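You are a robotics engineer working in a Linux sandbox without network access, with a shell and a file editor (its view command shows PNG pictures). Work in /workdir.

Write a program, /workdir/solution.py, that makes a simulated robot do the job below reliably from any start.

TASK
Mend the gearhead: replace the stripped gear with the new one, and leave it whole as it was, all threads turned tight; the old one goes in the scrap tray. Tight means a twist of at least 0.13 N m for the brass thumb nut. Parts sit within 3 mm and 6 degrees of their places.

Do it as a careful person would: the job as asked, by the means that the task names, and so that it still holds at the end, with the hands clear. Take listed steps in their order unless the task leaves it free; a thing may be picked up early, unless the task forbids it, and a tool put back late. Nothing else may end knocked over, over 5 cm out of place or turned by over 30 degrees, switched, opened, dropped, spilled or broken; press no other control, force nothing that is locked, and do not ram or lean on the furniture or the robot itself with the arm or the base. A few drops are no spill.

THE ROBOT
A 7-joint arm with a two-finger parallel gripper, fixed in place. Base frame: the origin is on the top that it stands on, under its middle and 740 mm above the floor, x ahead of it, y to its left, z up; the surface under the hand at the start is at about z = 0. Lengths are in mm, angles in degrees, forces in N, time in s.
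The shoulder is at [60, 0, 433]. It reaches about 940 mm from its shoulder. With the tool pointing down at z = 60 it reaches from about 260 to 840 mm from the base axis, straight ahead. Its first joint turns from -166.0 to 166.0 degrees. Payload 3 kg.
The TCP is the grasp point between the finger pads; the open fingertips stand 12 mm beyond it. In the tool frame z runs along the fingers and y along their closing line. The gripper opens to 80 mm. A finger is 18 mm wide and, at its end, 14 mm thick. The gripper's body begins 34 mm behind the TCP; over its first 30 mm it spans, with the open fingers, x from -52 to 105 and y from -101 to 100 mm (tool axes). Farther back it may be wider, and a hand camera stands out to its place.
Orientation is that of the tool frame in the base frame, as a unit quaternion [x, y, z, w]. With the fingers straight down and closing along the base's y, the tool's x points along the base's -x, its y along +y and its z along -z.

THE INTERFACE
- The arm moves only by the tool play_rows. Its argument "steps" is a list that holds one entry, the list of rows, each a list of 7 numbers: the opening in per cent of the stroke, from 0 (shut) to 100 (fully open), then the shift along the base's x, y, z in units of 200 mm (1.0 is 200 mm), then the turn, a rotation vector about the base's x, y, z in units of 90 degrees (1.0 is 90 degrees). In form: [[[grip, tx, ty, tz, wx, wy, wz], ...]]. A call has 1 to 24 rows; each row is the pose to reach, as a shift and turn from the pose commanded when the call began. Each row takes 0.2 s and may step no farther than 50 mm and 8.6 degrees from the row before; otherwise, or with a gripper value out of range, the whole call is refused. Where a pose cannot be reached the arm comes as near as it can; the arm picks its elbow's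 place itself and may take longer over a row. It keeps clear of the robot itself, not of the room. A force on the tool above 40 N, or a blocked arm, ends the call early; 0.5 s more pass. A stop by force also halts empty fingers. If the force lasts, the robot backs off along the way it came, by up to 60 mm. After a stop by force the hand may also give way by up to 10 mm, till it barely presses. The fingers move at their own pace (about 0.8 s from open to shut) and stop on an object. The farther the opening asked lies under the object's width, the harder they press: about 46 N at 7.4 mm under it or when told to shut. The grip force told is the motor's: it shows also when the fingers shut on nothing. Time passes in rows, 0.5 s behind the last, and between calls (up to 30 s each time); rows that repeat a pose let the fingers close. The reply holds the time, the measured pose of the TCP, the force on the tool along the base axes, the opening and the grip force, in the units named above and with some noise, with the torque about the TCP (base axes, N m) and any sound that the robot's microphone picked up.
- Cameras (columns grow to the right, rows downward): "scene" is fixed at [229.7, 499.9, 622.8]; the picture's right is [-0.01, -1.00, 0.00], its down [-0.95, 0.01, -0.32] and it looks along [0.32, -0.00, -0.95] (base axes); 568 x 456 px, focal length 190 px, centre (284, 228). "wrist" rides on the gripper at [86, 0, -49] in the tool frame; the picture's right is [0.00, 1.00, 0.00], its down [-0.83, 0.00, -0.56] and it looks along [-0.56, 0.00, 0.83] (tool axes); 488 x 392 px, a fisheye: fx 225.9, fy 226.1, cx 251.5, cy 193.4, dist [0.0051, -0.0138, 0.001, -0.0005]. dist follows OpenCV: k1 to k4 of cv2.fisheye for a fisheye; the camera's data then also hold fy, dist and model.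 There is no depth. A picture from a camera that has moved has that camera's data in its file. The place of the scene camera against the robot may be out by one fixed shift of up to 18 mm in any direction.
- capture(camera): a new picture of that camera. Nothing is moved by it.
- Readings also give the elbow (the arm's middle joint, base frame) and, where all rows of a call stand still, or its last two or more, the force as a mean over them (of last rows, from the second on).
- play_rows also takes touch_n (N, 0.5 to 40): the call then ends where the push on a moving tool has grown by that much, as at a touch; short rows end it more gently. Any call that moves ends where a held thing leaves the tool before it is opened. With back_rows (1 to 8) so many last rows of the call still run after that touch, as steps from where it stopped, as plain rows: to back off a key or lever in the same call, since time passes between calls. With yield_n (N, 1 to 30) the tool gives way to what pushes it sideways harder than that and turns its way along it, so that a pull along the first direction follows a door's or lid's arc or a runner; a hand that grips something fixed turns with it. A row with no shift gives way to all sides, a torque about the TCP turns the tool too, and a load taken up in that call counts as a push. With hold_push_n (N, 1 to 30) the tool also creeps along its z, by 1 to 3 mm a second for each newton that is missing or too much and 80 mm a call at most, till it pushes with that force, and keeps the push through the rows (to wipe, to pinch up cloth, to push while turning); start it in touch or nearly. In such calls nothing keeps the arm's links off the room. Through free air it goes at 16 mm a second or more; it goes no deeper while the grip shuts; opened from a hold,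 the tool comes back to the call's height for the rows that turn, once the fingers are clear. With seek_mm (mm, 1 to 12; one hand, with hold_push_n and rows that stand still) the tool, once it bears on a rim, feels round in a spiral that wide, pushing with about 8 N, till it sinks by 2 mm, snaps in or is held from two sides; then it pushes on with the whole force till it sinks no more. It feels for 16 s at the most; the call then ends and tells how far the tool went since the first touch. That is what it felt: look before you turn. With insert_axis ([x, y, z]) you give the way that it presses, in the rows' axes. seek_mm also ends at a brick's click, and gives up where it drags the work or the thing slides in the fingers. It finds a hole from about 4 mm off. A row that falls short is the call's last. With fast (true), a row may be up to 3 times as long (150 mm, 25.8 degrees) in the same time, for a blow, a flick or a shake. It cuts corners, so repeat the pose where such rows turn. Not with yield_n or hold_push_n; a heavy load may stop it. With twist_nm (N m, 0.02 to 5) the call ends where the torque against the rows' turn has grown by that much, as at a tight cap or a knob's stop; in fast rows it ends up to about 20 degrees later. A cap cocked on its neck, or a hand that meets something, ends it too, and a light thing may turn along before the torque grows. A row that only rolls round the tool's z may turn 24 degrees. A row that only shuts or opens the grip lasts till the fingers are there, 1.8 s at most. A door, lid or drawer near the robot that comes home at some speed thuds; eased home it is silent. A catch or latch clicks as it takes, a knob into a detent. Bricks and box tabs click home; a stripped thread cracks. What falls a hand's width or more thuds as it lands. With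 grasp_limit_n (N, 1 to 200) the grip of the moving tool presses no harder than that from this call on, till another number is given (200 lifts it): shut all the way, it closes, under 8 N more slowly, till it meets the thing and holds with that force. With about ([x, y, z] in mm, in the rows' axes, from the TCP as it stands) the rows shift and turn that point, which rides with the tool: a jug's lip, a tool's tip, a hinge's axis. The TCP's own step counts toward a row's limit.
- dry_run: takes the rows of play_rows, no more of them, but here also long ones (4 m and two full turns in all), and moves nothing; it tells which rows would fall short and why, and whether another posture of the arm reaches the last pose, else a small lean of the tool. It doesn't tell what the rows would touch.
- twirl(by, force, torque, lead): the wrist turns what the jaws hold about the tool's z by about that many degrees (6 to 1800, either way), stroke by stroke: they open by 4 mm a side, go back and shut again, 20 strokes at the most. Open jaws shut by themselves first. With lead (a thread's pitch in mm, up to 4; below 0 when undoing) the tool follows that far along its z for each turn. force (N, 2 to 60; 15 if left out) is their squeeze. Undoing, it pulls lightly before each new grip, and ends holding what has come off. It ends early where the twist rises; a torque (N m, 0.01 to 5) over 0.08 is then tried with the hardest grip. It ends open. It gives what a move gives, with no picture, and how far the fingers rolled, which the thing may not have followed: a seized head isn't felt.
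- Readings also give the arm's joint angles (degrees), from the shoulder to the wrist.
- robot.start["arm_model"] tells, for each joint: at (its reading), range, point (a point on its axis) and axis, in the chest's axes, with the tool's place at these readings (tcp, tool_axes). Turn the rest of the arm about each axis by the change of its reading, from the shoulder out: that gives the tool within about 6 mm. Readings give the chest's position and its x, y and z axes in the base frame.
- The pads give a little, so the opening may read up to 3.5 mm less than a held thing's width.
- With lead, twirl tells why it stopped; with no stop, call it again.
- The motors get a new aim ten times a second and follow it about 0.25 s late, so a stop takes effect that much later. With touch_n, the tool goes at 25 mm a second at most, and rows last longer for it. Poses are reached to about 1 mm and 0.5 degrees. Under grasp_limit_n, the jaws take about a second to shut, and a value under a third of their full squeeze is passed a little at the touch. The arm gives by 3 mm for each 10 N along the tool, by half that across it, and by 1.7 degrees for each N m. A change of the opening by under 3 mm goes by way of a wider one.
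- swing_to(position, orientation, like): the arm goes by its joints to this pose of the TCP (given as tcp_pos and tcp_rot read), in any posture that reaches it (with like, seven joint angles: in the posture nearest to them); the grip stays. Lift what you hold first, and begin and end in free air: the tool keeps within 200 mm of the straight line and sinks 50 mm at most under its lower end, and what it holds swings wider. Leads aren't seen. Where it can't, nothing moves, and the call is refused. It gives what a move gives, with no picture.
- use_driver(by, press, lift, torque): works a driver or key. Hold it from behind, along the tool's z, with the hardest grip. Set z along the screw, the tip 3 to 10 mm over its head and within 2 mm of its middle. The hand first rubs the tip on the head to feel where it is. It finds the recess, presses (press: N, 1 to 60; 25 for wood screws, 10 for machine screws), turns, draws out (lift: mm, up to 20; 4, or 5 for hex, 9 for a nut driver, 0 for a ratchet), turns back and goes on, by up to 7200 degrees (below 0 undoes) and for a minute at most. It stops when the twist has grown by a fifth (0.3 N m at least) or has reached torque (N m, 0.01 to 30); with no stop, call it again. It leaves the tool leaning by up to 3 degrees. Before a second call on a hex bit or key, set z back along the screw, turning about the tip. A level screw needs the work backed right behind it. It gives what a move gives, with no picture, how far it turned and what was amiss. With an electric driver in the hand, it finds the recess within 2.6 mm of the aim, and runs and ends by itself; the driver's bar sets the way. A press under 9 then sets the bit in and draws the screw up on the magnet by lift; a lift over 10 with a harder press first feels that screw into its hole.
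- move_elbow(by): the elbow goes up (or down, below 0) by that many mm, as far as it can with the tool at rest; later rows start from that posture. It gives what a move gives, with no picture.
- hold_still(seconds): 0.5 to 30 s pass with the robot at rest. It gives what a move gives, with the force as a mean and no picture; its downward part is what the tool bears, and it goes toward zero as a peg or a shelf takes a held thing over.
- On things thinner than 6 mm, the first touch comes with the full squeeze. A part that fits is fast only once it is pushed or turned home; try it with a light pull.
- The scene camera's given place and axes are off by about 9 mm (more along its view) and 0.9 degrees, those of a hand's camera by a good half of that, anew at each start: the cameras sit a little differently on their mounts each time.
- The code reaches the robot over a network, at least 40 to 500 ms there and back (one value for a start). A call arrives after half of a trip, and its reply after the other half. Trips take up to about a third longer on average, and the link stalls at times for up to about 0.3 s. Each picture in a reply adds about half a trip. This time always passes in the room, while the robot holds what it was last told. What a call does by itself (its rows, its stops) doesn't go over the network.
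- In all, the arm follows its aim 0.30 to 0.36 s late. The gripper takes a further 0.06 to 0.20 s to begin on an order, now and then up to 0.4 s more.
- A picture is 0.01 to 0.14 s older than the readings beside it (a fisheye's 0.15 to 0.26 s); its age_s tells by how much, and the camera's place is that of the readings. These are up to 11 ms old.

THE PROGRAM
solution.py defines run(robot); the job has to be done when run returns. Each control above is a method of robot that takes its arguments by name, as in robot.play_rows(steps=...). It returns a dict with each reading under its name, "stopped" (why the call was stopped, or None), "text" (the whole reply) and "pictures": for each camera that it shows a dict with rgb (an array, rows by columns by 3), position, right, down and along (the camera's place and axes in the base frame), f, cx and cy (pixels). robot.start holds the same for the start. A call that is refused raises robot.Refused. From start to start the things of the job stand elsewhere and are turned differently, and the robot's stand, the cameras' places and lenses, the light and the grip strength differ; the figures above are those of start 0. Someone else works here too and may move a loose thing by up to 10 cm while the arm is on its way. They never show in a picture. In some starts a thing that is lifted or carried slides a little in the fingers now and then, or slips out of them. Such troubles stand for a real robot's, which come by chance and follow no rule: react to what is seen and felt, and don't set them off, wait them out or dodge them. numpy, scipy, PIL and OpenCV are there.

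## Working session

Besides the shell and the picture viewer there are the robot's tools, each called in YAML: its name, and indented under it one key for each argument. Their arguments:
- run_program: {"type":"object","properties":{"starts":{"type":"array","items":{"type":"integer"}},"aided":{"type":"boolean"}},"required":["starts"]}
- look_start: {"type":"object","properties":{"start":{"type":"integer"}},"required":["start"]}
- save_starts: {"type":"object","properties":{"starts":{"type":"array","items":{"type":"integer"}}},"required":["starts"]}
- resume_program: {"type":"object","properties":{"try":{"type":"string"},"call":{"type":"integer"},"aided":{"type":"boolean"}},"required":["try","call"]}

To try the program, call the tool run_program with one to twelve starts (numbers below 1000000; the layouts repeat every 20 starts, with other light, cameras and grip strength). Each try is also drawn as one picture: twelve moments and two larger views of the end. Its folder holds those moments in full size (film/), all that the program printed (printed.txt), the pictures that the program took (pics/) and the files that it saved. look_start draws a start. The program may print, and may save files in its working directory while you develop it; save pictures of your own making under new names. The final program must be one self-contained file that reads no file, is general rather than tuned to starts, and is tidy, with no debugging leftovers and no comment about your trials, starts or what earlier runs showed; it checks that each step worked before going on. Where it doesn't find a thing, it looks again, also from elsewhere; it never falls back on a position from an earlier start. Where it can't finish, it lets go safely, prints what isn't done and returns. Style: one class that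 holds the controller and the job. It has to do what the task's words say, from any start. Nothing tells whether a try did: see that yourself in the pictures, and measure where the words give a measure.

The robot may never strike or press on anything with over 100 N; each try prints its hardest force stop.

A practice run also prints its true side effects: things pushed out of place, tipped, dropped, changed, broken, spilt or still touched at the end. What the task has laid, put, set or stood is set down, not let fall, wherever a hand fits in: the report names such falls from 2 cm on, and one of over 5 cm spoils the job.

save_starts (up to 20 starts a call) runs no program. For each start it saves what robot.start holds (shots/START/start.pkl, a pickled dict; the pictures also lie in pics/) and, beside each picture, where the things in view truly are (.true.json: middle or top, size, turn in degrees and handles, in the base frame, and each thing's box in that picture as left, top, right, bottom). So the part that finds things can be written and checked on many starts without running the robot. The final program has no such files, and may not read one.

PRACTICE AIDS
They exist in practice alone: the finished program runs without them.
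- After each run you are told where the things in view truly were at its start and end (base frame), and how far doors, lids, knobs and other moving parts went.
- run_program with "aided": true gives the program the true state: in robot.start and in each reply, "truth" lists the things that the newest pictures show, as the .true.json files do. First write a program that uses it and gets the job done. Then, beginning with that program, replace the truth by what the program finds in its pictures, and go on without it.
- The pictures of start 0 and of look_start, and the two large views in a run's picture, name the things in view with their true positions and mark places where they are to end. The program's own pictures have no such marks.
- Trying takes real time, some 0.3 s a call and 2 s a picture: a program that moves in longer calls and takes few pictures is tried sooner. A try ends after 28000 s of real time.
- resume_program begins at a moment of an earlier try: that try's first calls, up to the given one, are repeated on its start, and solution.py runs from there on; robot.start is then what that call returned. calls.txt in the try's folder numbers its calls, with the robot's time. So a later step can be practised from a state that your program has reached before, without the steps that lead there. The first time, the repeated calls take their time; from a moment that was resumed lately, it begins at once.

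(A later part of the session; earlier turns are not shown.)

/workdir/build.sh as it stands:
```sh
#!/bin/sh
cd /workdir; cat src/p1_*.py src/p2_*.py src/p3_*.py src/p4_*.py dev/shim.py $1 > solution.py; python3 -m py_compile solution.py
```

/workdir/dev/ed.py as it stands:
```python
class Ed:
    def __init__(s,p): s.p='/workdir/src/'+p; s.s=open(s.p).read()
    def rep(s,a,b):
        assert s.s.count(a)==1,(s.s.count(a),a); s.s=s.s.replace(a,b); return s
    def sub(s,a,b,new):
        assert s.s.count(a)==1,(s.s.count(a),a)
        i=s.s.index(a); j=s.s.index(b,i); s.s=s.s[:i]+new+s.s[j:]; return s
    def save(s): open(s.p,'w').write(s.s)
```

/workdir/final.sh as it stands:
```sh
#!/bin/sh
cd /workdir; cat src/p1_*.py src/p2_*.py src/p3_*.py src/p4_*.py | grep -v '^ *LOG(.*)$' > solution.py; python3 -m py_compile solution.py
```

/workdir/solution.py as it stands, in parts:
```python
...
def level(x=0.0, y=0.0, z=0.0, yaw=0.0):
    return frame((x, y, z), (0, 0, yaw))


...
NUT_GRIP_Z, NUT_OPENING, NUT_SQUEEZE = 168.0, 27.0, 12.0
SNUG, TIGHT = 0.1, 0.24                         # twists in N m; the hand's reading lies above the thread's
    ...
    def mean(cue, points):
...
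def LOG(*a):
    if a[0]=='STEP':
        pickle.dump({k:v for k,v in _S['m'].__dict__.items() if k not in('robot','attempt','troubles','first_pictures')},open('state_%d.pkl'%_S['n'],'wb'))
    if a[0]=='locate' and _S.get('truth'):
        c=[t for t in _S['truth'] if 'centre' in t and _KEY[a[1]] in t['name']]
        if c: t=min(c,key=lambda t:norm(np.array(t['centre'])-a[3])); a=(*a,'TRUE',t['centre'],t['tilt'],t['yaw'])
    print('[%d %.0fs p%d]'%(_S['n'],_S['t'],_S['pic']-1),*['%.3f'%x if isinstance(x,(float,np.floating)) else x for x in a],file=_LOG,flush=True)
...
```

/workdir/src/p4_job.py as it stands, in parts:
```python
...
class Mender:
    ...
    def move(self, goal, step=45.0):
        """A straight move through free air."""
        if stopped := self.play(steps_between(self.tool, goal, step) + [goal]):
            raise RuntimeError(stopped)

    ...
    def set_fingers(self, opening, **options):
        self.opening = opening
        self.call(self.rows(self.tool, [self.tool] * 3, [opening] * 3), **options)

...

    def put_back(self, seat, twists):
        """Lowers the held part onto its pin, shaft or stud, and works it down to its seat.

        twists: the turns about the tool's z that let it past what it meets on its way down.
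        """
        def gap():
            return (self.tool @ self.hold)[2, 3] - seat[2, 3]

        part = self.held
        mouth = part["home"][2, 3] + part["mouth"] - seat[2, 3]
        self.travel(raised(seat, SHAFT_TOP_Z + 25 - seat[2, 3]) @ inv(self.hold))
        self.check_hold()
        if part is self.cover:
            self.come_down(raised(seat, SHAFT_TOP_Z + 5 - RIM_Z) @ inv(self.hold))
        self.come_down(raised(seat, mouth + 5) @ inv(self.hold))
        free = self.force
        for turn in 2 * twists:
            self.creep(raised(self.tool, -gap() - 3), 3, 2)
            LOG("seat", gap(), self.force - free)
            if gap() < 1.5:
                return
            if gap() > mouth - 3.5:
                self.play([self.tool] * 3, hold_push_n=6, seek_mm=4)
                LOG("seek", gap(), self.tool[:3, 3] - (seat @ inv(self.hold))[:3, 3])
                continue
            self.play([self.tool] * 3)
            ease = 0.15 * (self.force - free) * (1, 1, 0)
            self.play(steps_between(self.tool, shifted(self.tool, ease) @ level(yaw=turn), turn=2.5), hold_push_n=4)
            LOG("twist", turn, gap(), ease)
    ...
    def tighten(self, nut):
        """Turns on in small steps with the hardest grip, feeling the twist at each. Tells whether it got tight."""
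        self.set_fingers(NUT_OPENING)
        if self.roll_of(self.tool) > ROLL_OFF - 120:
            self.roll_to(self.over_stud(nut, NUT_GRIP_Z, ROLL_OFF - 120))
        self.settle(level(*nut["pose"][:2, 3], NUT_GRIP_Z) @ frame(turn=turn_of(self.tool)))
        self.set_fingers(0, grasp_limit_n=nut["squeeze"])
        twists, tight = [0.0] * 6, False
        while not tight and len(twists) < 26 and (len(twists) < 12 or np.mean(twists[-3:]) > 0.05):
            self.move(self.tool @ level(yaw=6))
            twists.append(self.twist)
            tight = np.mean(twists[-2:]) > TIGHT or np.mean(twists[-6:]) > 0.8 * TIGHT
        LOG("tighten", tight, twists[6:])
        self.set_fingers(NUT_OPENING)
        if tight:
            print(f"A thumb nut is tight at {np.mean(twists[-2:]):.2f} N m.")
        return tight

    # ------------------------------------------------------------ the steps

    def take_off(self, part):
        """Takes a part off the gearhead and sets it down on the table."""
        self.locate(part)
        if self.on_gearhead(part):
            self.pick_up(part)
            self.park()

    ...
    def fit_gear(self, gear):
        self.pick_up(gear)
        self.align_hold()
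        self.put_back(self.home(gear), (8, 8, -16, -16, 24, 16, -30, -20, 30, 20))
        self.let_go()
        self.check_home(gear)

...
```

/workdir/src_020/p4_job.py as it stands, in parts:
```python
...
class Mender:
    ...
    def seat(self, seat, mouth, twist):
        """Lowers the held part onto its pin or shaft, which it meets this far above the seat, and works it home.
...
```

```bash
cd /workdir; grep -n -B8 -A14 "is not home" runs/039_start220/log.txt | cut -c1-150; echo; grep -A32 "left the fingers" runs/039_start226/log.txt | grep -v "results\|at home" | cut -c1-150; echo; grep -h "tighten True\|tighten False" runs/039*/log.txt | cut -d' ' -f4- | cut -c1-140
```

```text
52-[207 445s p41] seat 4.996 [0.9 0.6 0.3]
53-[208 449s p41] seek -1.004 [-0.18 -1.53 -1.  ]
54-[209 450s p41] seat -1.004 [0.5 0.5 0.6]
55-[223 510s p41] snug 9 -0.050 -43.449
56-[230 519s p41] tighten True [0.14, 0.22, 0.24, 0.38]
57-[236 525s p43]   at home 0.550 [ 3.25 -0.21 15.75]
58-[236 525s p43]   results [(0.55, 0), (0.59, 0), (0.53, 4)]
59-[236 525s p43] locate thumb nut 0.590 [296.59 533.03 156.75] 0.000
60:[236 525s p43] TROUBLE the thumb nut is not home
61-[237 529s p43] STEP tighten the first thumb nut
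62-[241 534s p45]   at home 0.641 [ 0.38 -0.62  0.38]
63-[241 534s p45]   results [(0.66, 0), (0.68, 0), (0.6, 4)]
64-[241 534s p45] locate thumb nut 0.681 [296.59 536.41 141.  ] 0.000
65-[244 541s p46] sighting thumb nut 0.569 [296.71 537.16 141.  ] [0.12 0.75 0.  ]
66-[248 548s p46] snug 0 -0.030 -167.979
67-[257 560s p46] tighten True [0.28, 0.17, -0.02, 0.0, 0.11, 0.37, 0.27]
68-[263 568s p48]   at home 0.637 [-0.75 -0.01  0.75]
69-[263 568s p48]   results [(0.64, 0), (0.68, 0), (0.58, 8)]
70-[263 568s p48] locate thumb nut 0.677 [296.34 537.03 141.  ] 0.000
71-[263 568s p48] STEP tighten the second thumb nut
72-[267 574s p50]   results [(0.8, 0)]
73-[267 574s p50] locate thumb nut 0.803 [-16.63 585.4    0.  ] 0.000
74-[269 576s p51] sighting thumb nut 0.827 [-16.38 585.28   0.  ] [ 0.25 -0.12  0.  ]

[62 203s p10] TROUBLE the thumb nut has left the fingers
[64 208s p10] STEP take off the second thumb nut
[68 212s p12] locate thumb nut 0.709 [ 83.87 547.15   9.8 ] 90.000
[68 212s p12] STEP take off the cover
[71 221s p13] sighting cover 0.834 [318.95 479.73 106.  ] [-0.75 -0.44  0.  ]
[81 238s p15] park [139.7  435.17   0.  ] 0 85
[83 242s p15] set_down -0.235
[85 245s p15] STEP put the stripped gear in the scrap tray
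[89 252s p17] locate stripped gear 0.608 [320.46 494.17  98.  ] 0.000
[100 274s p19] tray [359.7  728.17]
[104 281s p20] set_down -0.374
[108 286s p21] tray [359.7  731.51]
[112 292s p23] locate stripped gear 0.689 [365.33 707.9    4.  ] 0.000
[112 292s p23] STEP fit the new gear
[117 302s p25] locate new gear 0.706 [396.83 306.28   5.9 ] 41.000
[117 302s p25] stand_up (np.float64(-97.5), array([-12.39,   1.63,   0.  ])) 18.000 -20.000 13.825
[119 305s p26] sighting new gear 0.767 [396.58 306.53   5.9 ] [-0.25  0.25  0.  ]
[127 320s p28] park [ 34.7  615.17   0.  ] 0 120
[129 325s p28] set_down 0.046
[135 332s p30] locate new gear 0.800 [ 35.95 614.12   0.  ] 0.000
[137 334s p31] sighting new gear 0.707 [ 35.82 613.37   0.  ] [-0.12 -0.75  0.  ]
[145 347s p33] slide new gear [-0.75  0.    2.87] [0.  1.5 0. ]
[149 352s p33] seat 36.800 [-0.2  0.1  0. ]
[150 364s p33] seek 2.101 [0.31 1.5  2.1 ]
[151 365s p33] seat 2.100 [ 0.4 -0.1  1.7]
[153 368s p33] twist 8 2.201 [0.11 0.04 0.  ]
[154 369s p33] seat 2.201 [0.7 0.8 1.9]

tighten True [0.14, 0.22, 0.24, 0.38]
tighten True [0.28, 0.17, -0.02, 0.0, 0.11, 0.37, 0.27]
tighten True [0.16, 0.14, 0.25, 0.36]
tighten True [0.2, 0.24, 0.34]
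tighten True [0.05, 0.14, 0.19, 0.31]
tighten True [0.19, 0.28, 0.29]
tighten True [0.26, 0.3]
tighten True [0.15, 0.2, 0.38]
tighten True [0.06, 0.07, 0.07, 0.11, 0.26, 0.29]
tighten True [0.11, 0.2, 0.25, 0.24]
tighten True [0.07, 0.15, 0.14, 0.34]
tighten True [0.05, 0.03, 0.09, 0.1, 0.12, 0.21, 0.24, 0.33]
tighten True [0.22, 0.19, 0.22, 0.29]
tighten True [0.04, 0.05, 0.08, 0.08, 0.15, 0.19, 0.22, 0.11, 0.32, 0.18]
tighten True [0.17, 0.14, 0.23, 0.26]
tighten True [0.06, 0.11, 0.07, 0.12, 0.2, 0.23, 0.3]
tighten True [0.05, 0.06, 0.15, 0.18, 0.27, 0.23]
tighten True [0.25, 0.28]
tighten True [0.15, 0.15, 0.23, 0.24, 0.25]
tighten True [0.04, 0.1, 0.11, 0.16, 0.07, 0.03, 0.14, 0.24, 0.31]
tighten True [0.21, 0.23, 0.19, 0.4]
tighten True [0.21, 0.23, 0.37]
tighten True [0.18, 0.04, 0.24, 0.37]
tighten True [0.06, 0.07, 0.12, 0.18, 0.23, 0.39]
tighten True [0.11, 0.21, 0.19, 0.24, 0.39]
```

```bash
cd /workdir && sed -n '/\[154 369s/,/put the cover back/p' runs/039_start226/log.txt | cut -c1-120 | (head -4; echo ...; tail -8); grep -h -A3 "at home" runs/039*/log.txt | grep -B2 "locate new gear" | grep "at home" | cut -c1-100; grep -h "seat " runs/039*/log.txt | wc -l; for r in runs/039*; do grep -c twist $r/log.txt; done | xargs
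```

```text
[154 369s p33] seat 2.201 [0.7 0.8 1.9]
[156 373s p33] twist -16 2.001 [0.12 0.06 0.  ]
[157 374s p33] seat 2.001 [1.4 0.1 0.7]
[159 378s p33] twist -16 2.101 [0.08 0.25 0.  ]
...
[150 357s p29]   at home 0.624 [0.87 0.13 0.38]
[159 406s p34]   at home 0.527 [-0.37  0.5   0.25]
[155 355s p29]   at home 0.673 [-0.12 -0.25  0.  ]
[137 347s p29]   at home 0.528 [-0.38  1.12  0.  ]
[145 343s p29]   at home 0.682 [-0.  -0.5 -0.5]
[141 336s p29]   at home 0.646 [0.5  0.5  0.12]
[213 467s p35]   at home 0.571 [-0.88  0.62  0.  ]
[140 343s p29]   at home 0.473 [ 0.75 -0.12  0.5 ]
[138 330s p29]   at home 0.526 [ 0.71 -0.53  1.25]
[200 473s p44]   at home 0.525 [ 0.5  -0.5   1.25]
[161 370s p34]   at home 0.591 [-1.    0.    0.12]
[141 330s p29]   at home 0.556 [0.62 0.09 0.  ]
109
3 0 6 0 0 0 19 0 2 0 1 0
```

View /workdir/runs/039_start226/film.png

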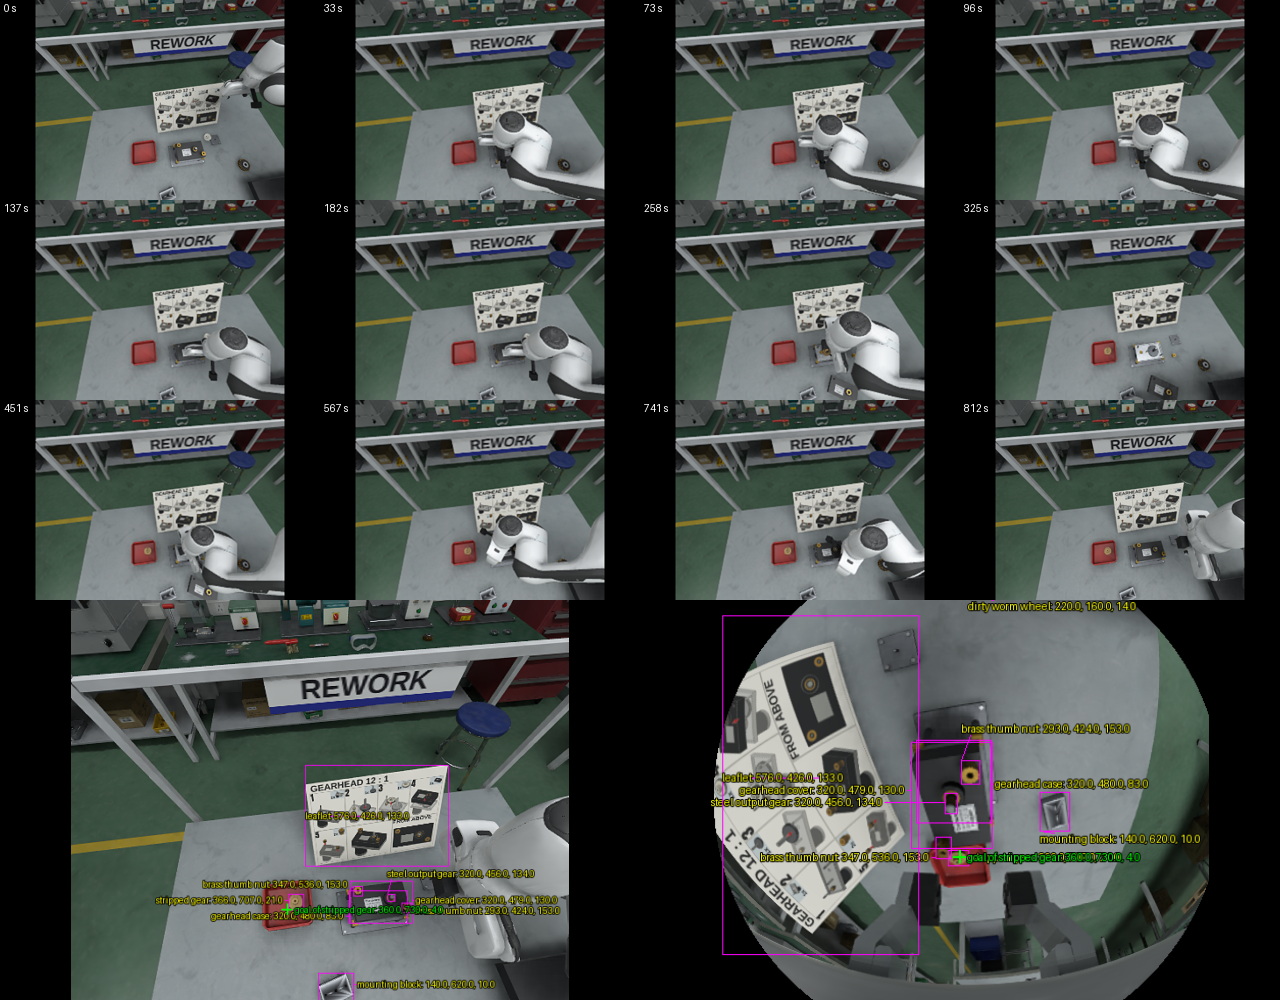

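```bash
cd /workdir && python3 - <<'E'
import sys; sys.path.insert(0,'dev')
from ed import Ed
e=Ed('p4_job.py')
e.rep('''    def put_back(self, seat, twists):
        """Lowers the held part onto its pin, shaft or stud, and works it down to its seat.
''','''    def put_back(self, seat, twists, within=1.5):
        """Lowers the held part onto its pin, shaft or stud, and works it down to within so much of its seat.
''')
e.rep('''            if gap() < 1.5:
''','''            if gap() < within:
''')
e.rep("(8, 8, -16, -16, 24, 16, -30, -20, 30, 20))","(8, 8, -16, -16, 24, 16, -30, -20, 30, 20), 4.0)")
e.save()
E
./build.sh; rm -f runs/0[0-2]*/log.pkl; df -h /workdir | tail -1
```

```text
/dev/vda        252G  3.3G   78G   4% /
```

run_program:
  starts: [232,233,234,235,236,237,238,239,240,241,242,243]

```text
start 232: the program ran to its end; ended at 632 s after 265 calls; force stops 0; side effects: none; picture: runs/040_start232/film.png
truly, at the start (base frame, mm): steel output gear middle [270.0, 457.0, 134.0], turned -90.0 degrees; new gear middle [396.0, 356.0, 17.0], turned -122.0 degrees; gearhead cover middle [270.0, 480.0, 130.0], turned -90.0 degrees; brass thumb nut middle [297.0, 536.0, 153.0], turned -90.0 degrees; brass thumb nut middle [243.0, 424.0, 153.0], turned -90.0 degrees; scrap tray top [310.0, 730.0, 4.0], turned -90.0 degrees; mounting block middle [90.0, 620.0, 10.0], turned -77.0 degrees
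truly, at the end (base frame, mm): steel output gear middle [270.0, 457.0, 134.0], turned -90.0 degrees; gearhead cover middle [270.0, 481.0, 130.0], turned -89.0 degrees; brass thumb nut middle [297.0, 536.0, 153.0], turned -4.0 degrees; brass thumb nut middle [243.0, 424.0, 153.0], turned -21.0 degrees; stripped gear middle [309.0, 711.0, 21.0], turned -45.0 degrees; scrap tray top [310.0, 730.0, 4.0], turned -90.0 degrees; gearhead case middle [270.0, 480.0, 83.0], turned -90.0 degrees; leaflet middle [539.0, 480.0, 133.0], turned -90.0 degrees; dirty worm wheel middle [170.0, 160.0, 14.0], turned -77.0 degrees; mounting block middle [90.0, 620.0, 10.0], turned -77.0 degrees
A thumb nut is tight at 0.24 N m.
A thumb nut is tight at 0.26 N m.
The gearhead is mended.
sim 632 s, real 1410 s, cpu 23

start 233: the program ran to its end; ended at 704 s after 298 calls; force stops 0; side effects: none; picture: runs/040_start233/film.png
truly, at the start (base frame, mm): steel output gear middle [478.0, 26.0, 134.0], turned -135.0 degrees; new gear middle [267.0, -51.0, 17.0], turned 20.0 degrees; gearhead cover middle [495.0, 43.0, 130.0], turned -135.0 degrees; brass thumb nut middle [554.0, 63.0, 153.0], turned -135.0 degrees; brass thumb nut middle [436.0, 22.0, 153.0], turned -135.0 degrees; scrap tray top [700.0, 191.0, 4.0], turned -135.0 degrees; leaflet middle [574.0, -200.0, 133.0], turned -124.0 degrees; gearhead case middle [495.0, 43.0, 83.0], turned -135.0 degrees; dirty worm wheel middle [198.0, -113.0, 14.0], turned -122.0 degrees
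truly, at the end (base frame, mm): steel output gear middle [478.0, 26.0, 134.0], turned -136.0 degrees; gearhead cover middle [495.0, 43.0, 130.0], turned -136.0 degrees; brass thumb nut middle [554.0, 63.0, 153.0], turned 89.0 degrees; brass thumb nut middle [436.0, 22.0, 153.0], turned -15.0 degrees; stripped gear middle [702.0, 189.0, 21.0], turned -75.0 degrees; scrap tray top [700.0, 191.0, 4.0], turned -135.0 degrees; gearhead case middle [495.0, 43.0, 83.0], turned -135.0 degrees; leaflet middle [574.0, -200.0, 133.0], turned -124.0 degrees; dirty worm wheel middle [198.0, -113.0, 14.0], turned -122.0 degrees; mounting block middle [467.0, 269.0, 10.0], turned -122.0 degrees
A thumb nut is tight at 0.28 N m.
A thumb nut is tight at 0.26 N m.
The gearhead is mended.
sim 704 s, real 1457 s, cpu 25

start 234: the program ran to its end; ended at 613 s after 267 calls; force stops 0; side effects: none; picture: runs/040_start234/film.png
truly, at the start (base frame, mm): steel output gear middle [170.0, 457.0, 134.0], turned -90.0 degrees; new gear middle [325.0, 229.0, 17.0], turned -131.0 degrees; gearhead cover middle [170.0, 480.0, 130.0], turned -90.0 degrees; brass thumb nut middle [197.0, 536.0, 153.0], turned -90.0 degrees; brass thumb nut middle [143.0, 424.0, 153.0], turned -90.0 degrees; scrap tray top [210.0, 730.0, 4.0], turned -90.0 degrees; leaflet middle [402.0, 546.0, 133.0], turned -88.0 degrees; gearhead case middle [170.0, 480.0, 83.0], turned -90.0 degrees
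truly, at the end (base frame, mm): steel output gear middle [169.0, 456.0, 134.0], turned -90.0 degrees; gearhead cover middle [170.0, 479.0, 130.0], turned -91.0 degrees; brass thumb nut middle [197.0, 536.0, 153.0], turned 86.0 degrees; brass thumb nut middle [143.0, 424.0, 153.0], turned 23.0 degrees; stripped gear middle [209.0, 730.0, 21.0], turned -45.0 degrees; scrap tray top [210.0, 730.0, 4.0], turned -90.0 degrees; gearhead case middle [170.0, 480.0, 83.0], turned -90.0 degrees; leaflet middle [402.0, 546.0, 133.0], turned -88.0 degrees; mounting block middle [-10.0, 620.0, 10.0], turned -77.0 degrees
A thumb nut is tight at 0.24 N m.
A thumb nut is tight at 0.25 N m.
The gearhead is mended.
sim 613 s, real 1393 s, cpu 22

start 235: the program ran to its end; ended at 634 s after 263 calls; force stops 0; side effects: none; picture: runs/040_start235/film.png
truly, at the start (base frame, mm): steel output gear middle [270.0, 407.0, 134.0], turned -90.0 degrees; new gear middle [206.0, 258.0, 17.0], turned -13.0 degrees; gearhead cover middle [270.0, 430.0, 130.0], turned -90.0 degrees; brass thumb nut middle [297.0, 486.0, 153.0], turned -90.0 degrees; brass thumb nut middle [243.0, 374.0, 153.0], turned -90.0 degrees; scrap tray top [310.0, 680.0, 4.0], turned -90.0 degrees; leaflet middle [511.0, 354.0, 133.0], turned -84.0 degrees; gearhead case middle [270.0, 430.0, 83.0], turned -90.0 degrees
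truly, at the end (base frame, mm): steel output gear middle [269.0, 407.0, 134.0], turned -90.0 degrees; gearhead cover middle [270.0, 431.0, 130.0], turned -90.0 degrees; brass thumb nut middle [297.0, 486.0, 153.0], turned -42.0 degrees; brass thumb nut middle [243.0, 374.0, 153.0], turned 44.0 degrees; stripped gear middle [309.0, 682.0, 21.0], turned -150.0 degrees; scrap tray top [310.0, 680.0, 4.0], turned -90.0 degrees; gearhead case middle [270.0, 430.0, 83.0], turned -90.0 degrees; leaflet middle [511.0, 354.0, 133.0], turned -84.0 degrees; dirty worm wheel middle [170.0, 110.0, 14.0], turned -77.0 degrees; mounting block middle [90.0, 570.0, 10.0], turned -77.0 degrees
A thumb nut is tight at 0.25 N m.
A thumb nut is tight at 0.28 N m.
The gearhead is mended.
sim 634 s, real 1343 s, cpu 23

start 236: the program ran to its end; ended at 636 s after 298 calls; force stops 0; side effects: none; picture: runs/040_start236/film.png
truly, at the start (base frame, mm): steel output gear middle [493.0, 320.0, 134.0], turned 0.0 degrees; new gear middle [610.0, 245.0, 17.0], turned 3.0 degrees; gearhead cover middle [470.0, 320.0, 130.0], turned 0.0 degrees; brass thumb nut middle [414.0, 347.0, 153.0], turned 0.0 degrees; brass thumb nut middle [526.0, 293.0, 153.0], turned 0.0 degrees; scrap tray top [220.0, 360.0, 4.0], turned 0.0 degrees; scrap tray middle [220.0, 360.0, 20.0], turned 0.0 degrees
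truly, at the end (base frame, mm): steel output gear middle [493.0, 320.0, 134.0], turned -1.0 degrees; gearhead cover middle [469.0, 320.0, 130.0], turned -1.0 degrees; brass thumb nut middle [414.0, 348.0, 153.0], turned 159.0 degrees; brass thumb nut middle [525.0, 293.0, 153.0], turned 146.0 degrees; stripped gear middle [219.0, 360.0, 21.0], turned -60.0 degrees; scrap tray top [220.0, 360.0, 4.0], turned 0.0 degrees; gearhead case middle [470.0, 320.0, 83.0], turned 0.0 degrees; leaflet middle [532.0, 543.0, 133.0], turned 1.0 degrees; mounting block middle [330.0, 140.0, 10.0], turned 13.0 degrees; scrap tray middle [220.0, 360.0, 20.0], turned 0.0 degrees; dirty worm wheel middle [790.0, 220.0, 14.0], turned 13.0 degrees
Trying to take off the cover: the cover has left the fingers.
Trying to tighten the first thumb nut: the thumb nut has left the fingers.
A thumb nut is tight at 0.31 N m.
A thumb nut is tight at 0.27 N m.
The gearhead is mended.
sim 636 s, real 1336 s, cpu 25

start 237: the program ran to its end; ended at 639 s after 272 calls; force stops 0; side effects: none; picture: runs/040_start237/film.png
truly, at the start (base frame, mm): steel output gear middle [320.0, 407.0, 134.0], turned -90.0 degrees; new gear middle [535.0, 142.0, 17.0], turned -22.0 degrees; gearhead cover middle [320.0, 430.0, 130.0], turned -90.0 degrees; brass thumb nut middle [347.0, 486.0, 153.0], turned -90.0 degrees; brass thumb nut middle [293.0, 374.0, 153.0], turned -90.0 degrees; scrap tray top [360.0, 680.0, 4.0], turned -90.0 degrees; mounting block middle [140.0, 570.0, 10.0], turned -77.0 degrees; gearhead case middle [320.0, 430.0, 83.0], turned -90.0 degrees
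truly, at the end (base frame, mm): steel output gear middle [321.0, 406.0, 134.0], turned -89.0 degrees; gearhead cover middle [320.0, 429.0, 130.0], turned -89.0 degrees; brass thumb nut middle [347.0, 486.0, 153.0], turned -85.0 degrees; brass thumb nut middle [293.0, 374.0, 153.0], turned 20.0 degrees; stripped gear middle [361.0, 681.0, 21.0], turned -31.0 degrees; scrap tray top [360.0, 680.0, 4.0], turned -90.0 degrees; gearhead case middle [320.0, 430.0, 83.0], turned -90.0 degrees; leaflet middle [579.0, 420.0, 133.0], turned -92.0 degrees; dirty worm wheel middle [220.0, 110.0, 14.0], turned -77.0 degrees; mounting block middle [140.0, 570.0, 10.0], turned -77.0 degrees
A thumb nut is tight at 0.28 N m.
A thumb nut is tight at 0.24 N m.
The gearhead is mended.
sim 639 s, real 1375 s, cpu 23

start 238: the program ran to its end; ended at 648 s after 269 calls; force stops 0; side effects: none; picture: runs/040_start238/film.png
truly, at the start (base frame, mm): steel output gear middle [456.0, -320.0, 134.0], turned 180.0 degrees; new gear middle [249.0, -213.0, 17.0], turned -8.0 degrees; gearhead cover middle [480.0, -320.0, 130.0], turned 180.0 degrees; brass thumb nut middle [536.0, -347.0, 153.0], turned 180.0 degrees; brass thumb nut middle [424.0, -293.0, 153.0], turned 180.0 degrees; scrap tray top [730.0, -360.0, 4.0], turned 180.0 degrees; mounting block middle [620.0, -140.0, 10.0], turned -167.0 degrees
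truly, at the end (base frame, mm): steel output gear middle [456.0, -319.0, 134.0], turned 180.0 degrees; gearhead cover middle [479.0, -320.0, 130.0], turned 179.0 degrees; brass thumb nut middle [535.0, -347.0, 153.0], turned -166.0 degrees; brass thumb nut middle [423.0, -293.0, 153.0], turned 81.0 degrees; stripped gear middle [710.0, -359.0, 21.0], turned -165.0 degrees; scrap tray top [730.0, -360.0, 4.0], turned 180.0 degrees; gearhead case middle [479.0, -320.0, 83.0], turned 180.0 degrees; leaflet middle [425.0, -571.0, 133.0], turned -176.0 degrees; dirty worm wheel middle [160.0, -220.0, 14.0], turned -167.0 degrees; mounting block middle [620.0, -140.0, 10.0], turned -167.0 degrees
A thumb nut is tight at 0.27 N m.
A thumb nut is tight at 0.29 N m.
The gearhead is mended.
sim 648 s, real 1327 s, cpu 24

start 239: the program ran to its end; ended at 643 s after 258 calls; force stops 0; side effects: none; picture: runs/040_start239/film.png
truly, at the start (base frame, mm): steel output gear middle [270.0, 457.0, 134.0], turned -90.0 degrees; new gear middle [312.0, 143.0, 17.0], turned 43.0 degrees; gearhead cover middle [270.0, 480.0, 130.0], turned -90.0 degrees; brass thumb nut middle [297.0, 536.0, 153.0], turned -90.0 degrees; brass thumb nut middle [243.0, 424.0, 153.0], turned -90.0 degrees; scrap tray top [310.0, 730.0, 4.0], turned -90.0 degrees; leaflet middle [487.0, 459.0, 133.0], turned -91.0 degrees
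truly, at the end (base frame, mm): steel output gear middle [270.0, 456.0, 134.0], turned -90.0 degrees; gearhead cover middle [270.0, 480.0, 130.0], turned -90.0 degrees; brass thumb nut middle [297.0, 536.0, 153.0], turned -40.0 degrees; brass thumb nut middle [243.0, 424.0, 153.0], turned -39.0 degrees; stripped gear middle [310.0, 708.0, 21.0], turned -75.0 degrees; scrap tray top [310.0, 730.0, 4.0], turned -90.0 degrees; gearhead case middle [270.0, 480.0, 83.0], turned -90.0 degrees; leaflet middle [487.0, 459.0, 133.0], turned -91.0 degrees; dirty worm wheel middle [170.0, 160.0, 14.0], turned -77.0 degrees; mounting block middle [90.0, 620.0, 10.0], turned -77.0 degrees
A thumb nut is tight at 0.26 N m.
A thumb nut is tight at 0.30 N m.
The gearhead is mended.
sim 643 s, real 1346 s, cpu 23

start 240: the program ran to its end; ended at 641 s after 275 calls; force stops 0; side effects: none; picture: runs/040_start240/film.png
truly, at the start (base frame, mm): steel output gear middle [270.0, 457.0, 134.0], turned -90.0 degrees; new gear middle [509.0, 240.0, 17.0], turned -29.0 degrees; gearhead cover middle [270.0, 480.0, 130.0], turned -90.0 degrees; brass thumb nut middle [297.0, 536.0, 153.0], turned -90.0 degrees; brass thumb nut middle [243.0, 424.0, 153.0], turned -90.0 degrees; scrap tray top [310.0, 730.0, 4.0], turned -90.0 degrees
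truly, at the end (base frame, mm): steel output gear middle [269.0, 456.0, 134.0], turned -90.0 degrees; gearhead cover middle [269.0, 479.0, 130.0], turned -90.0 degrees; brass thumb nut middle [297.0, 536.0, 153.0], turned -36.0 degrees; brass thumb nut middle [243.0, 424.0, 153.0], turned 67.0 degrees; stripped gear middle [311.0, 707.0, 21.0], turned -45.0 degrees; scrap tray top [310.0, 730.0, 4.0], turned -90.0 degrees; gearhead case middle [270.0, 480.0, 83.0], turned -90.0 degrees; leaflet middle [483.0, 536.0, 133.0], turned -90.0 degrees; dirty worm wheel middle [170.0, 160.0, 14.0], turned -77.0 degrees; mounting block middle [90.0, 620.0, 10.0], turned -77.0 degrees
Trying to put the cover back: the cover is not where it was.
A thumb nut is tight at 0.26 N m.
A thumb nut is tight at 0.28 N m.
The gearhead is mended.
sim 641 s, real 1334 s, cpu 25

start 241: the program ran to its end; ended at 729 s after 295 calls; force stops 0; side effects: none; picture: runs/040_start241/film.png
truly, at the start (base frame, mm): steel output gear middle [270.0, 407.0, 134.0], turned -90.0 degrees; new gear middle [378.0, 393.0, 17.0], turned 160.0 degrees; gearhead cover middle [270.0, 430.0, 130.0], turned -90.0 degrees; brass thumb nut middle [297.0, 486.0, 153.0], turned -90.0 degrees; brass thumb nut middle [243.0, 374.0, 153.0], turned -90.0 degrees; scrap tray top [310.0, 680.0, 4.0], turned -90.0 degrees; mounting block middle [90.0, 570.0, 10.0], turned -77.0 degrees; gearhead case middle [270.0, 430.0, 83.0], turned -90.0 degrees
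truly, at the end (base frame, mm): steel output gear middle [270.0, 407.0, 134.0], turned -89.0 degrees; gearhead cover middle [270.0, 430.0, 130.0], turned -90.0 degrees; brass thumb nut middle [297.0, 486.0, 153.0], turned -106.0 degrees; brass thumb nut middle [243.0, 374.0, 153.0], turned -44.0 degrees; stripped gear middle [310.0, 681.0, 21.0], turned -150.0 degrees; scrap tray top [310.0, 680.0, 4.0], turned -90.0 degrees; gearhead case middle [270.0, 430.0, 83.0], turned -90.0 degrees; leaflet middle [527.0, 412.0, 133.0], turned -90.0 degrees; dirty worm wheel middle [170.0, 110.0, 14.0], turned -77.0 degrees; mounting block middle [90.0, 570.0, 10.0], turned -77.0 degrees
Trying to take off the cover: the cover has left the fingers.
A thumb nut is tight at 0.24 N m.
A thumb nut is tight at 0.28 N m.
The gearhead is mended.
sim 728 s, real 1571 s, cpu 28

start 242: the program ran to its end; ended at 655 s after 293 calls; force stops 0; side effects: none; picture: runs/040_start242/film.png
truly, at the start (base frame, mm): steel output gear middle [356.0, -270.0, 134.0], turned 180.0 degrees; new gear middle [320.0, -124.0, 17.0], turned 149.0 degrees; gearhead cover middle [380.0, -270.0, 130.0], turned 180.0 degrees; brass thumb nut middle [436.0, -297.0, 153.0], turned 180.0 degrees; brass thumb nut middle [324.0, -243.0, 153.0], turned 180.0 degrees; scrap tray top [630.0, -310.0, 4.0], turned 180.0 degrees; mounting block middle [520.0, -90.0, 10.0], turned -167.0 degrees
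truly, at the end (base frame, mm): steel output gear middle [356.0, -270.0, 134.0], turned -180.0 degrees; gearhead cover middle [379.0, -270.0, 130.0], turned -180.0 degrees; brass thumb nut middle [435.0, -297.0, 153.0], turned -152.0 degrees; brass thumb nut middle [324.0, -243.0, 153.0], turned 21.0 degrees; stripped gear middle [629.0, -310.0, 21.0], turned 120.0 degrees; scrap tray top [630.0, -310.0, 4.0], turned 180.0 degrees; gearhead case middle [379.0, -270.0, 83.0], turned 180.0 degrees; dirty worm wheel middle [60.0, -170.0, 14.0], turned -167.0 degrees; mounting block middle [520.0, -90.0, 10.0], turned -167.0 degrees; leaflet middle [499.0, -506.0, 133.0], turned -174.0 degrees
Trying to tighten the first thumb nut: the thumb nut has left the fingers.
A thumb nut is tight at 0.29 N m.
A thumb nut is tight at 0.18 N m.
The gearhead is mended.
sim 655 s, real 1404 s, cpu 24

start 243: the program ran to its end; ended at 642 s after 289 calls; force stops 0; side effects: none; picture: runs/040_start243/film.png
truly, at the start (base frame, mm): steel output gear middle [493.0, 220.0, 134.0], turned 0.0 degrees; new gear middle [689.0, 122.0, 17.0], turned 161.0 degrees; gearhead cover middle [470.0, 220.0, 130.0], turned 0.0 degrees; brass thumb nut middle [414.0, 247.0, 153.0], turned 0.0 degrees; brass thumb nut middle [526.0, 193.0, 153.0], turned 0.0 degrees; scrap tray top [220.0, 260.0, 4.0], turned 0.0 degrees; gearhead case middle [470.0, 220.0, 83.0], turned 0.0 degrees; leaflet middle [535.0, 469.0, 133.0], turned 2.0 degrees; scrap tray middle [220.0, 260.0, 20.0], turned 0.0 degrees
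truly, at the end (base frame, mm): steel output gear middle [493.0, 220.0, 134.0], turned 1.0 degrees; gearhead cover middle [470.0, 220.0, 130.0], turned 0.0 degrees; brass thumb nut middle [414.0, 247.0, 153.0], turned 119.0 degrees; brass thumb nut middle [526.0, 193.0, 153.0], turned 176.0 degrees; stripped gear middle [221.0, 261.0, 21.0], turned 30.0 degrees; scrap tray top [220.0, 260.0, 4.0], turned 0.0 degrees; gearhead case middle [470.0, 220.0, 83.0], turned 0.0 degrees; leaflet middle [535.0, 469.0, 133.0], turned 2.0 degrees; mounting block middle [330.0, 40.0, 10.0], turned 13.0 degrees; dirty worm wheel middle [790.0, 120.0, 14.0], turned 13.0 degrees; scrap tray middle [220.0, 260.0, 20.0], turned 0.0 degrees
Trying to put the cover back: the cover is not where it was.
A thumb nut is tight at 0.25 N m.
A thumb nut is tight at 0.28 N m.
The gearhead is mended.
sim 642 s, real 1438 s, cpu 27
```

```bash
cd /workdir; grep -h "snug\|tighten [TF]" runs/040_start242/log.txt; grep -h "tighten True\|tighten False" runs/040*/log.txt | cut -d' ' -f5- | cut -c1-140 | awk 'length>40'; n=$(grep "tighten True" runs/040_start242/log.txt | tail -1 | sed 's/\[\([0-9]*\) .*/\1/'); awk -v n=$n '$1>=n-13 && $1<=n+1' runs/040_start242/trace.txt | cut -c1-220
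```

```text
[216 500s p45] snug 9 -0.020 -29.208
[230 517s p45] tighten True [0.09, 0.13, 0.18, 0.24, 0.17, 0.15, 0.01, 0.16, 0.32, 0.26]
[271 624s p52] snug 9 0.000 -32.727
[282 638s p52] tighten True [0.14, 0.11, 0.23, 0.19, 0.28, 0.16, 0.2]
True [0.03, 0.09, 0.05, 0.23, 0.24, 0.31]
True [0.06, 0.05, 0.05, 0.12, 0.11, 0.21, 0.22, 0.3]
True [0.1, 0.1, 0.07, 0.06, 0.17, 0.22, 0.25, 0.37]
True [0.05, 0.12, 0.12, 0.07, 0.17, 0.18, 0.24, 0.29]
True [0.03, 0.04, 0.13, 0.11, 0.23, 0.31]
True [0.05, 0.09, 0.13, 0.13, 0.32, 0.26]
True [0.02, 0.04, 0.11, 0.04, 0.14, 0.11, 0.28, 0.23]
True [0.09, 0.13, 0.18, 0.24, 0.17, 0.15, 0.01, 0.16, 0.32, 0.26]
True [0.14, 0.11, 0.23, 0.19, 0.28, 0.16, 0.2]
True [-0.01, 0.04, 0.11, 0.1, 0.18, 0.2, 0.3]
True [0.08, 0.1, 0.08, 0.18, 0.22, 0.26, 0.3]
269 play_ 2  t 616.0 [321.5, -242.9, 168.6] yaw -53.7 [-0.  -0.3] F [0.4, -0.4, 0.2] Tz -0.05 w 27.2 0.0 j [-20, 7, -20, 163, 13, 11, -179]  
270 play_ 22 {'twist_nm': 0.1} t 621.5 [321.5, -243.1, 168.0] yaw -53.7 [ 0.1 -0.1] F [-0.5, 0.1, -0.4] Tz 0.01 w 27.1 0.0 j [-22, 7, -18, 163, 12, 11, -178]  
271 play_ 22 {'twist_nm': 0.1} t 624.2 [323.2, -242.9, 167.5] yaw 170.0 [-0.1 -0.2] F [-4.5, 0.6, 5.3] Tz 0.0 w 18.6 44.7 j [7, 10, -42, 161, 33, 13, -56] stopped in row 9: the torque grew by the amount asked; the comman
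272 play_ 3  t 626.6 [323.2, -242.9, 167.5] yaw 170.7 [-0.  -0.3] F [-0.04, -0.17, -0.18] Tz 0.01 w 26.9 0.0 j [7, 10, -41, 161, 33, 13, -57]  
273 play_ 1  t 627.5 [324.0, -243.4, 167.3] yaw -172.8 [ 0.  -0.2] F [0.0, -0.2, 0.6] Tz 0.02 w 26.9 0.0 j [3, 10, -38, 161, 30, 12, -71]  
274 play_ 2  t 628.7 [322.4, -242.7, 168.6] yaw -172.9 [ 0.  -0.3] F [-0.2, -0.6, -0.1] Tz 0.02 w 26.9 0.1 j [3, 9, -39, 162, 29, 12, -71]  
275 play_ 3 {'grasp_limit_n': 200} t 630.3 [322.6, -242.9, 168.7] yaw -172.8 [-0.1 -0.4] F [0.23, -1.07, 1.02] Tz 0.1 w 18.6 45.1 j [3, 9, -39, 162, 29, 12, -71]  
276 play_ 2  t 631.4 [322.5, -242.8, 168.6] yaw -178.4 [ 0.  -0.5] F [-1.4, 0.2, 3.2] Tz 0.14 w 18.6 45.4 j [4, 9, -40, 162, 30, 12, -66]  
277 play_ 2  t 632.6 [322.5, -242.6, 168.6] yaw 175.6 [-0.  -0.5] F [1.5, 0.1, 0.2] Tz 0.11 w 18.6 44.7 j [5, 10, -40, 162, 31, 12, -60]  
278 play_ 2  t 633.7 [322.5, -242.5, 168.6] yaw 169.8 [-0.  -0.3] F [-1.1, 2.0, 3.6] Tz 0.23 w 18.6 44.7 j [6, 10, -41, 162, 32, 12, -55]  
279 play_ 2  t 634.9 [322.6, -242.4, 168.6] yaw 163.9 [ 0.2 -0.3] F [2.4, -0.8, 2.5] Tz 0.19 w 18.6 44.8 j [7, 10, -42, 161, 32, 13, -50]  
280 play_ 2  t 636.0 [322.3, -242.2, 168.6] yaw 157.9 [ 0.  -0.4] F [3.8, 0.8, -0.1] Tz 0.28 w 18.3 45.0 j [8, 10, -43, 161, 34, 13, -45]  
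281 play_ 2  t 637.2 [322.2, -241.8, 168.7] yaw 151.9 [-0.1 -0.3] F [0.4, 3.2, 0.0] Tz 0.16 w 18.8 45.0 j [10, 10, -44, 161, 34, 13, -39]  
282 play_ 2  t 638.3 [322.8, -242.2, 168.6] yaw 145.8 [ 0.  -0.3] F [1.7, 2.1, -0.6] Tz 0.2 w 18.8 45.3 j [11, 11, -45, 161, 35, 13, -34]  
283 play_ 3  t 639.9 [321.8, -242.6, 168.7] yaw 145.2 [ 0.  -0.3] F [0.17, 0.37, 0.02] Tz -0.01 w 26.7 0.1 j [11, 11, -45, 161, 35, 13, -33]  
```

```bash
cd /workdir && python3 - <<'E'
import sys; sys.path.insert(0,'dev')
from ed import Ed
e=Ed('p4_job.py')
e.sub('''        twists, tight = [0.0] * 6, False
''','''    # ------------------------------------------------------------ the steps''','''        twists = [0.0]
        while np.mean(twists[-2:]) < TIGHT and len(twists) <= 20 and (len(twists) <= 6 or np.mean(twists[-3:]) > 0.05):
            self.move(self.tool @ level(yaw=6))
            twists.append(self.twist)
        self.set_fingers(NUT_OPENING)
        twist = max(np.mean(twists[-2:]), np.mean(twists[-8:]))
        tight = twist >= TIGHT or np.mean(twists[-8:]) > 0.8 * TIGHT
        LOG("tighten", tight, twists[1:])
        if tight:
            print(f"A thumb nut is tight at {twist:.2f} N m.")
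        return tight

''')
e.save()
E
grep -n -A22 "def tighten" src/p4_job.py; ./final.sh; awk 'length>120' solution.py | wc -l; ./build.sh
```

```text
854:    def tighten(self, nut):
855-        """Turns on in small steps with the hardest grip, feeling the twist at each. Tells whether it got tight."""
856-        self.set_fingers(NUT_OPENING)
857-        if self.roll_of(self.tool) > ROLL_OFF - 120:
858-            self.roll_to(self.over_stud(nut, NUT_GRIP_Z, ROLL_OFF - 120))
859-        self.settle(level(*nut["pose"][:2, 3], NUT_GRIP_Z) @ frame(turn=turn_of(self.tool)))
860-        self.set_fingers(0, grasp_limit_n=nut["squeeze"])
861-        twists = [0.0]
862-        while np.mean(twists[-2:]) < TIGHT and len(twists) <= 20 and (len(twists) <= 6 or np.mean(twists[-3:]) > 0.05):
863-            self.move(self.tool @ level(yaw=6))
864-            twists.append(self.twist)
865-        self.set_fingers(NUT_OPENING)
866-        twist = max(np.mean(twists[-2:]), np.mean(twists[-8:]))
867-        tight = twist >= TIGHT or np.mean(twists[-8:]) > 0.8 * TIGHT
868-        LOG("tighten", tight, twists[1:])
869-        if tight:
870-            print(f"A thumb nut is tight at {twist:.2f} N m.")
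871-        return tight
872-
873-    # ------------------------------------------------------------ the steps
874-
875-    def take_off(self, part):
876-        """Takes a part off the gearhead and sets it down on the table."""
0
```

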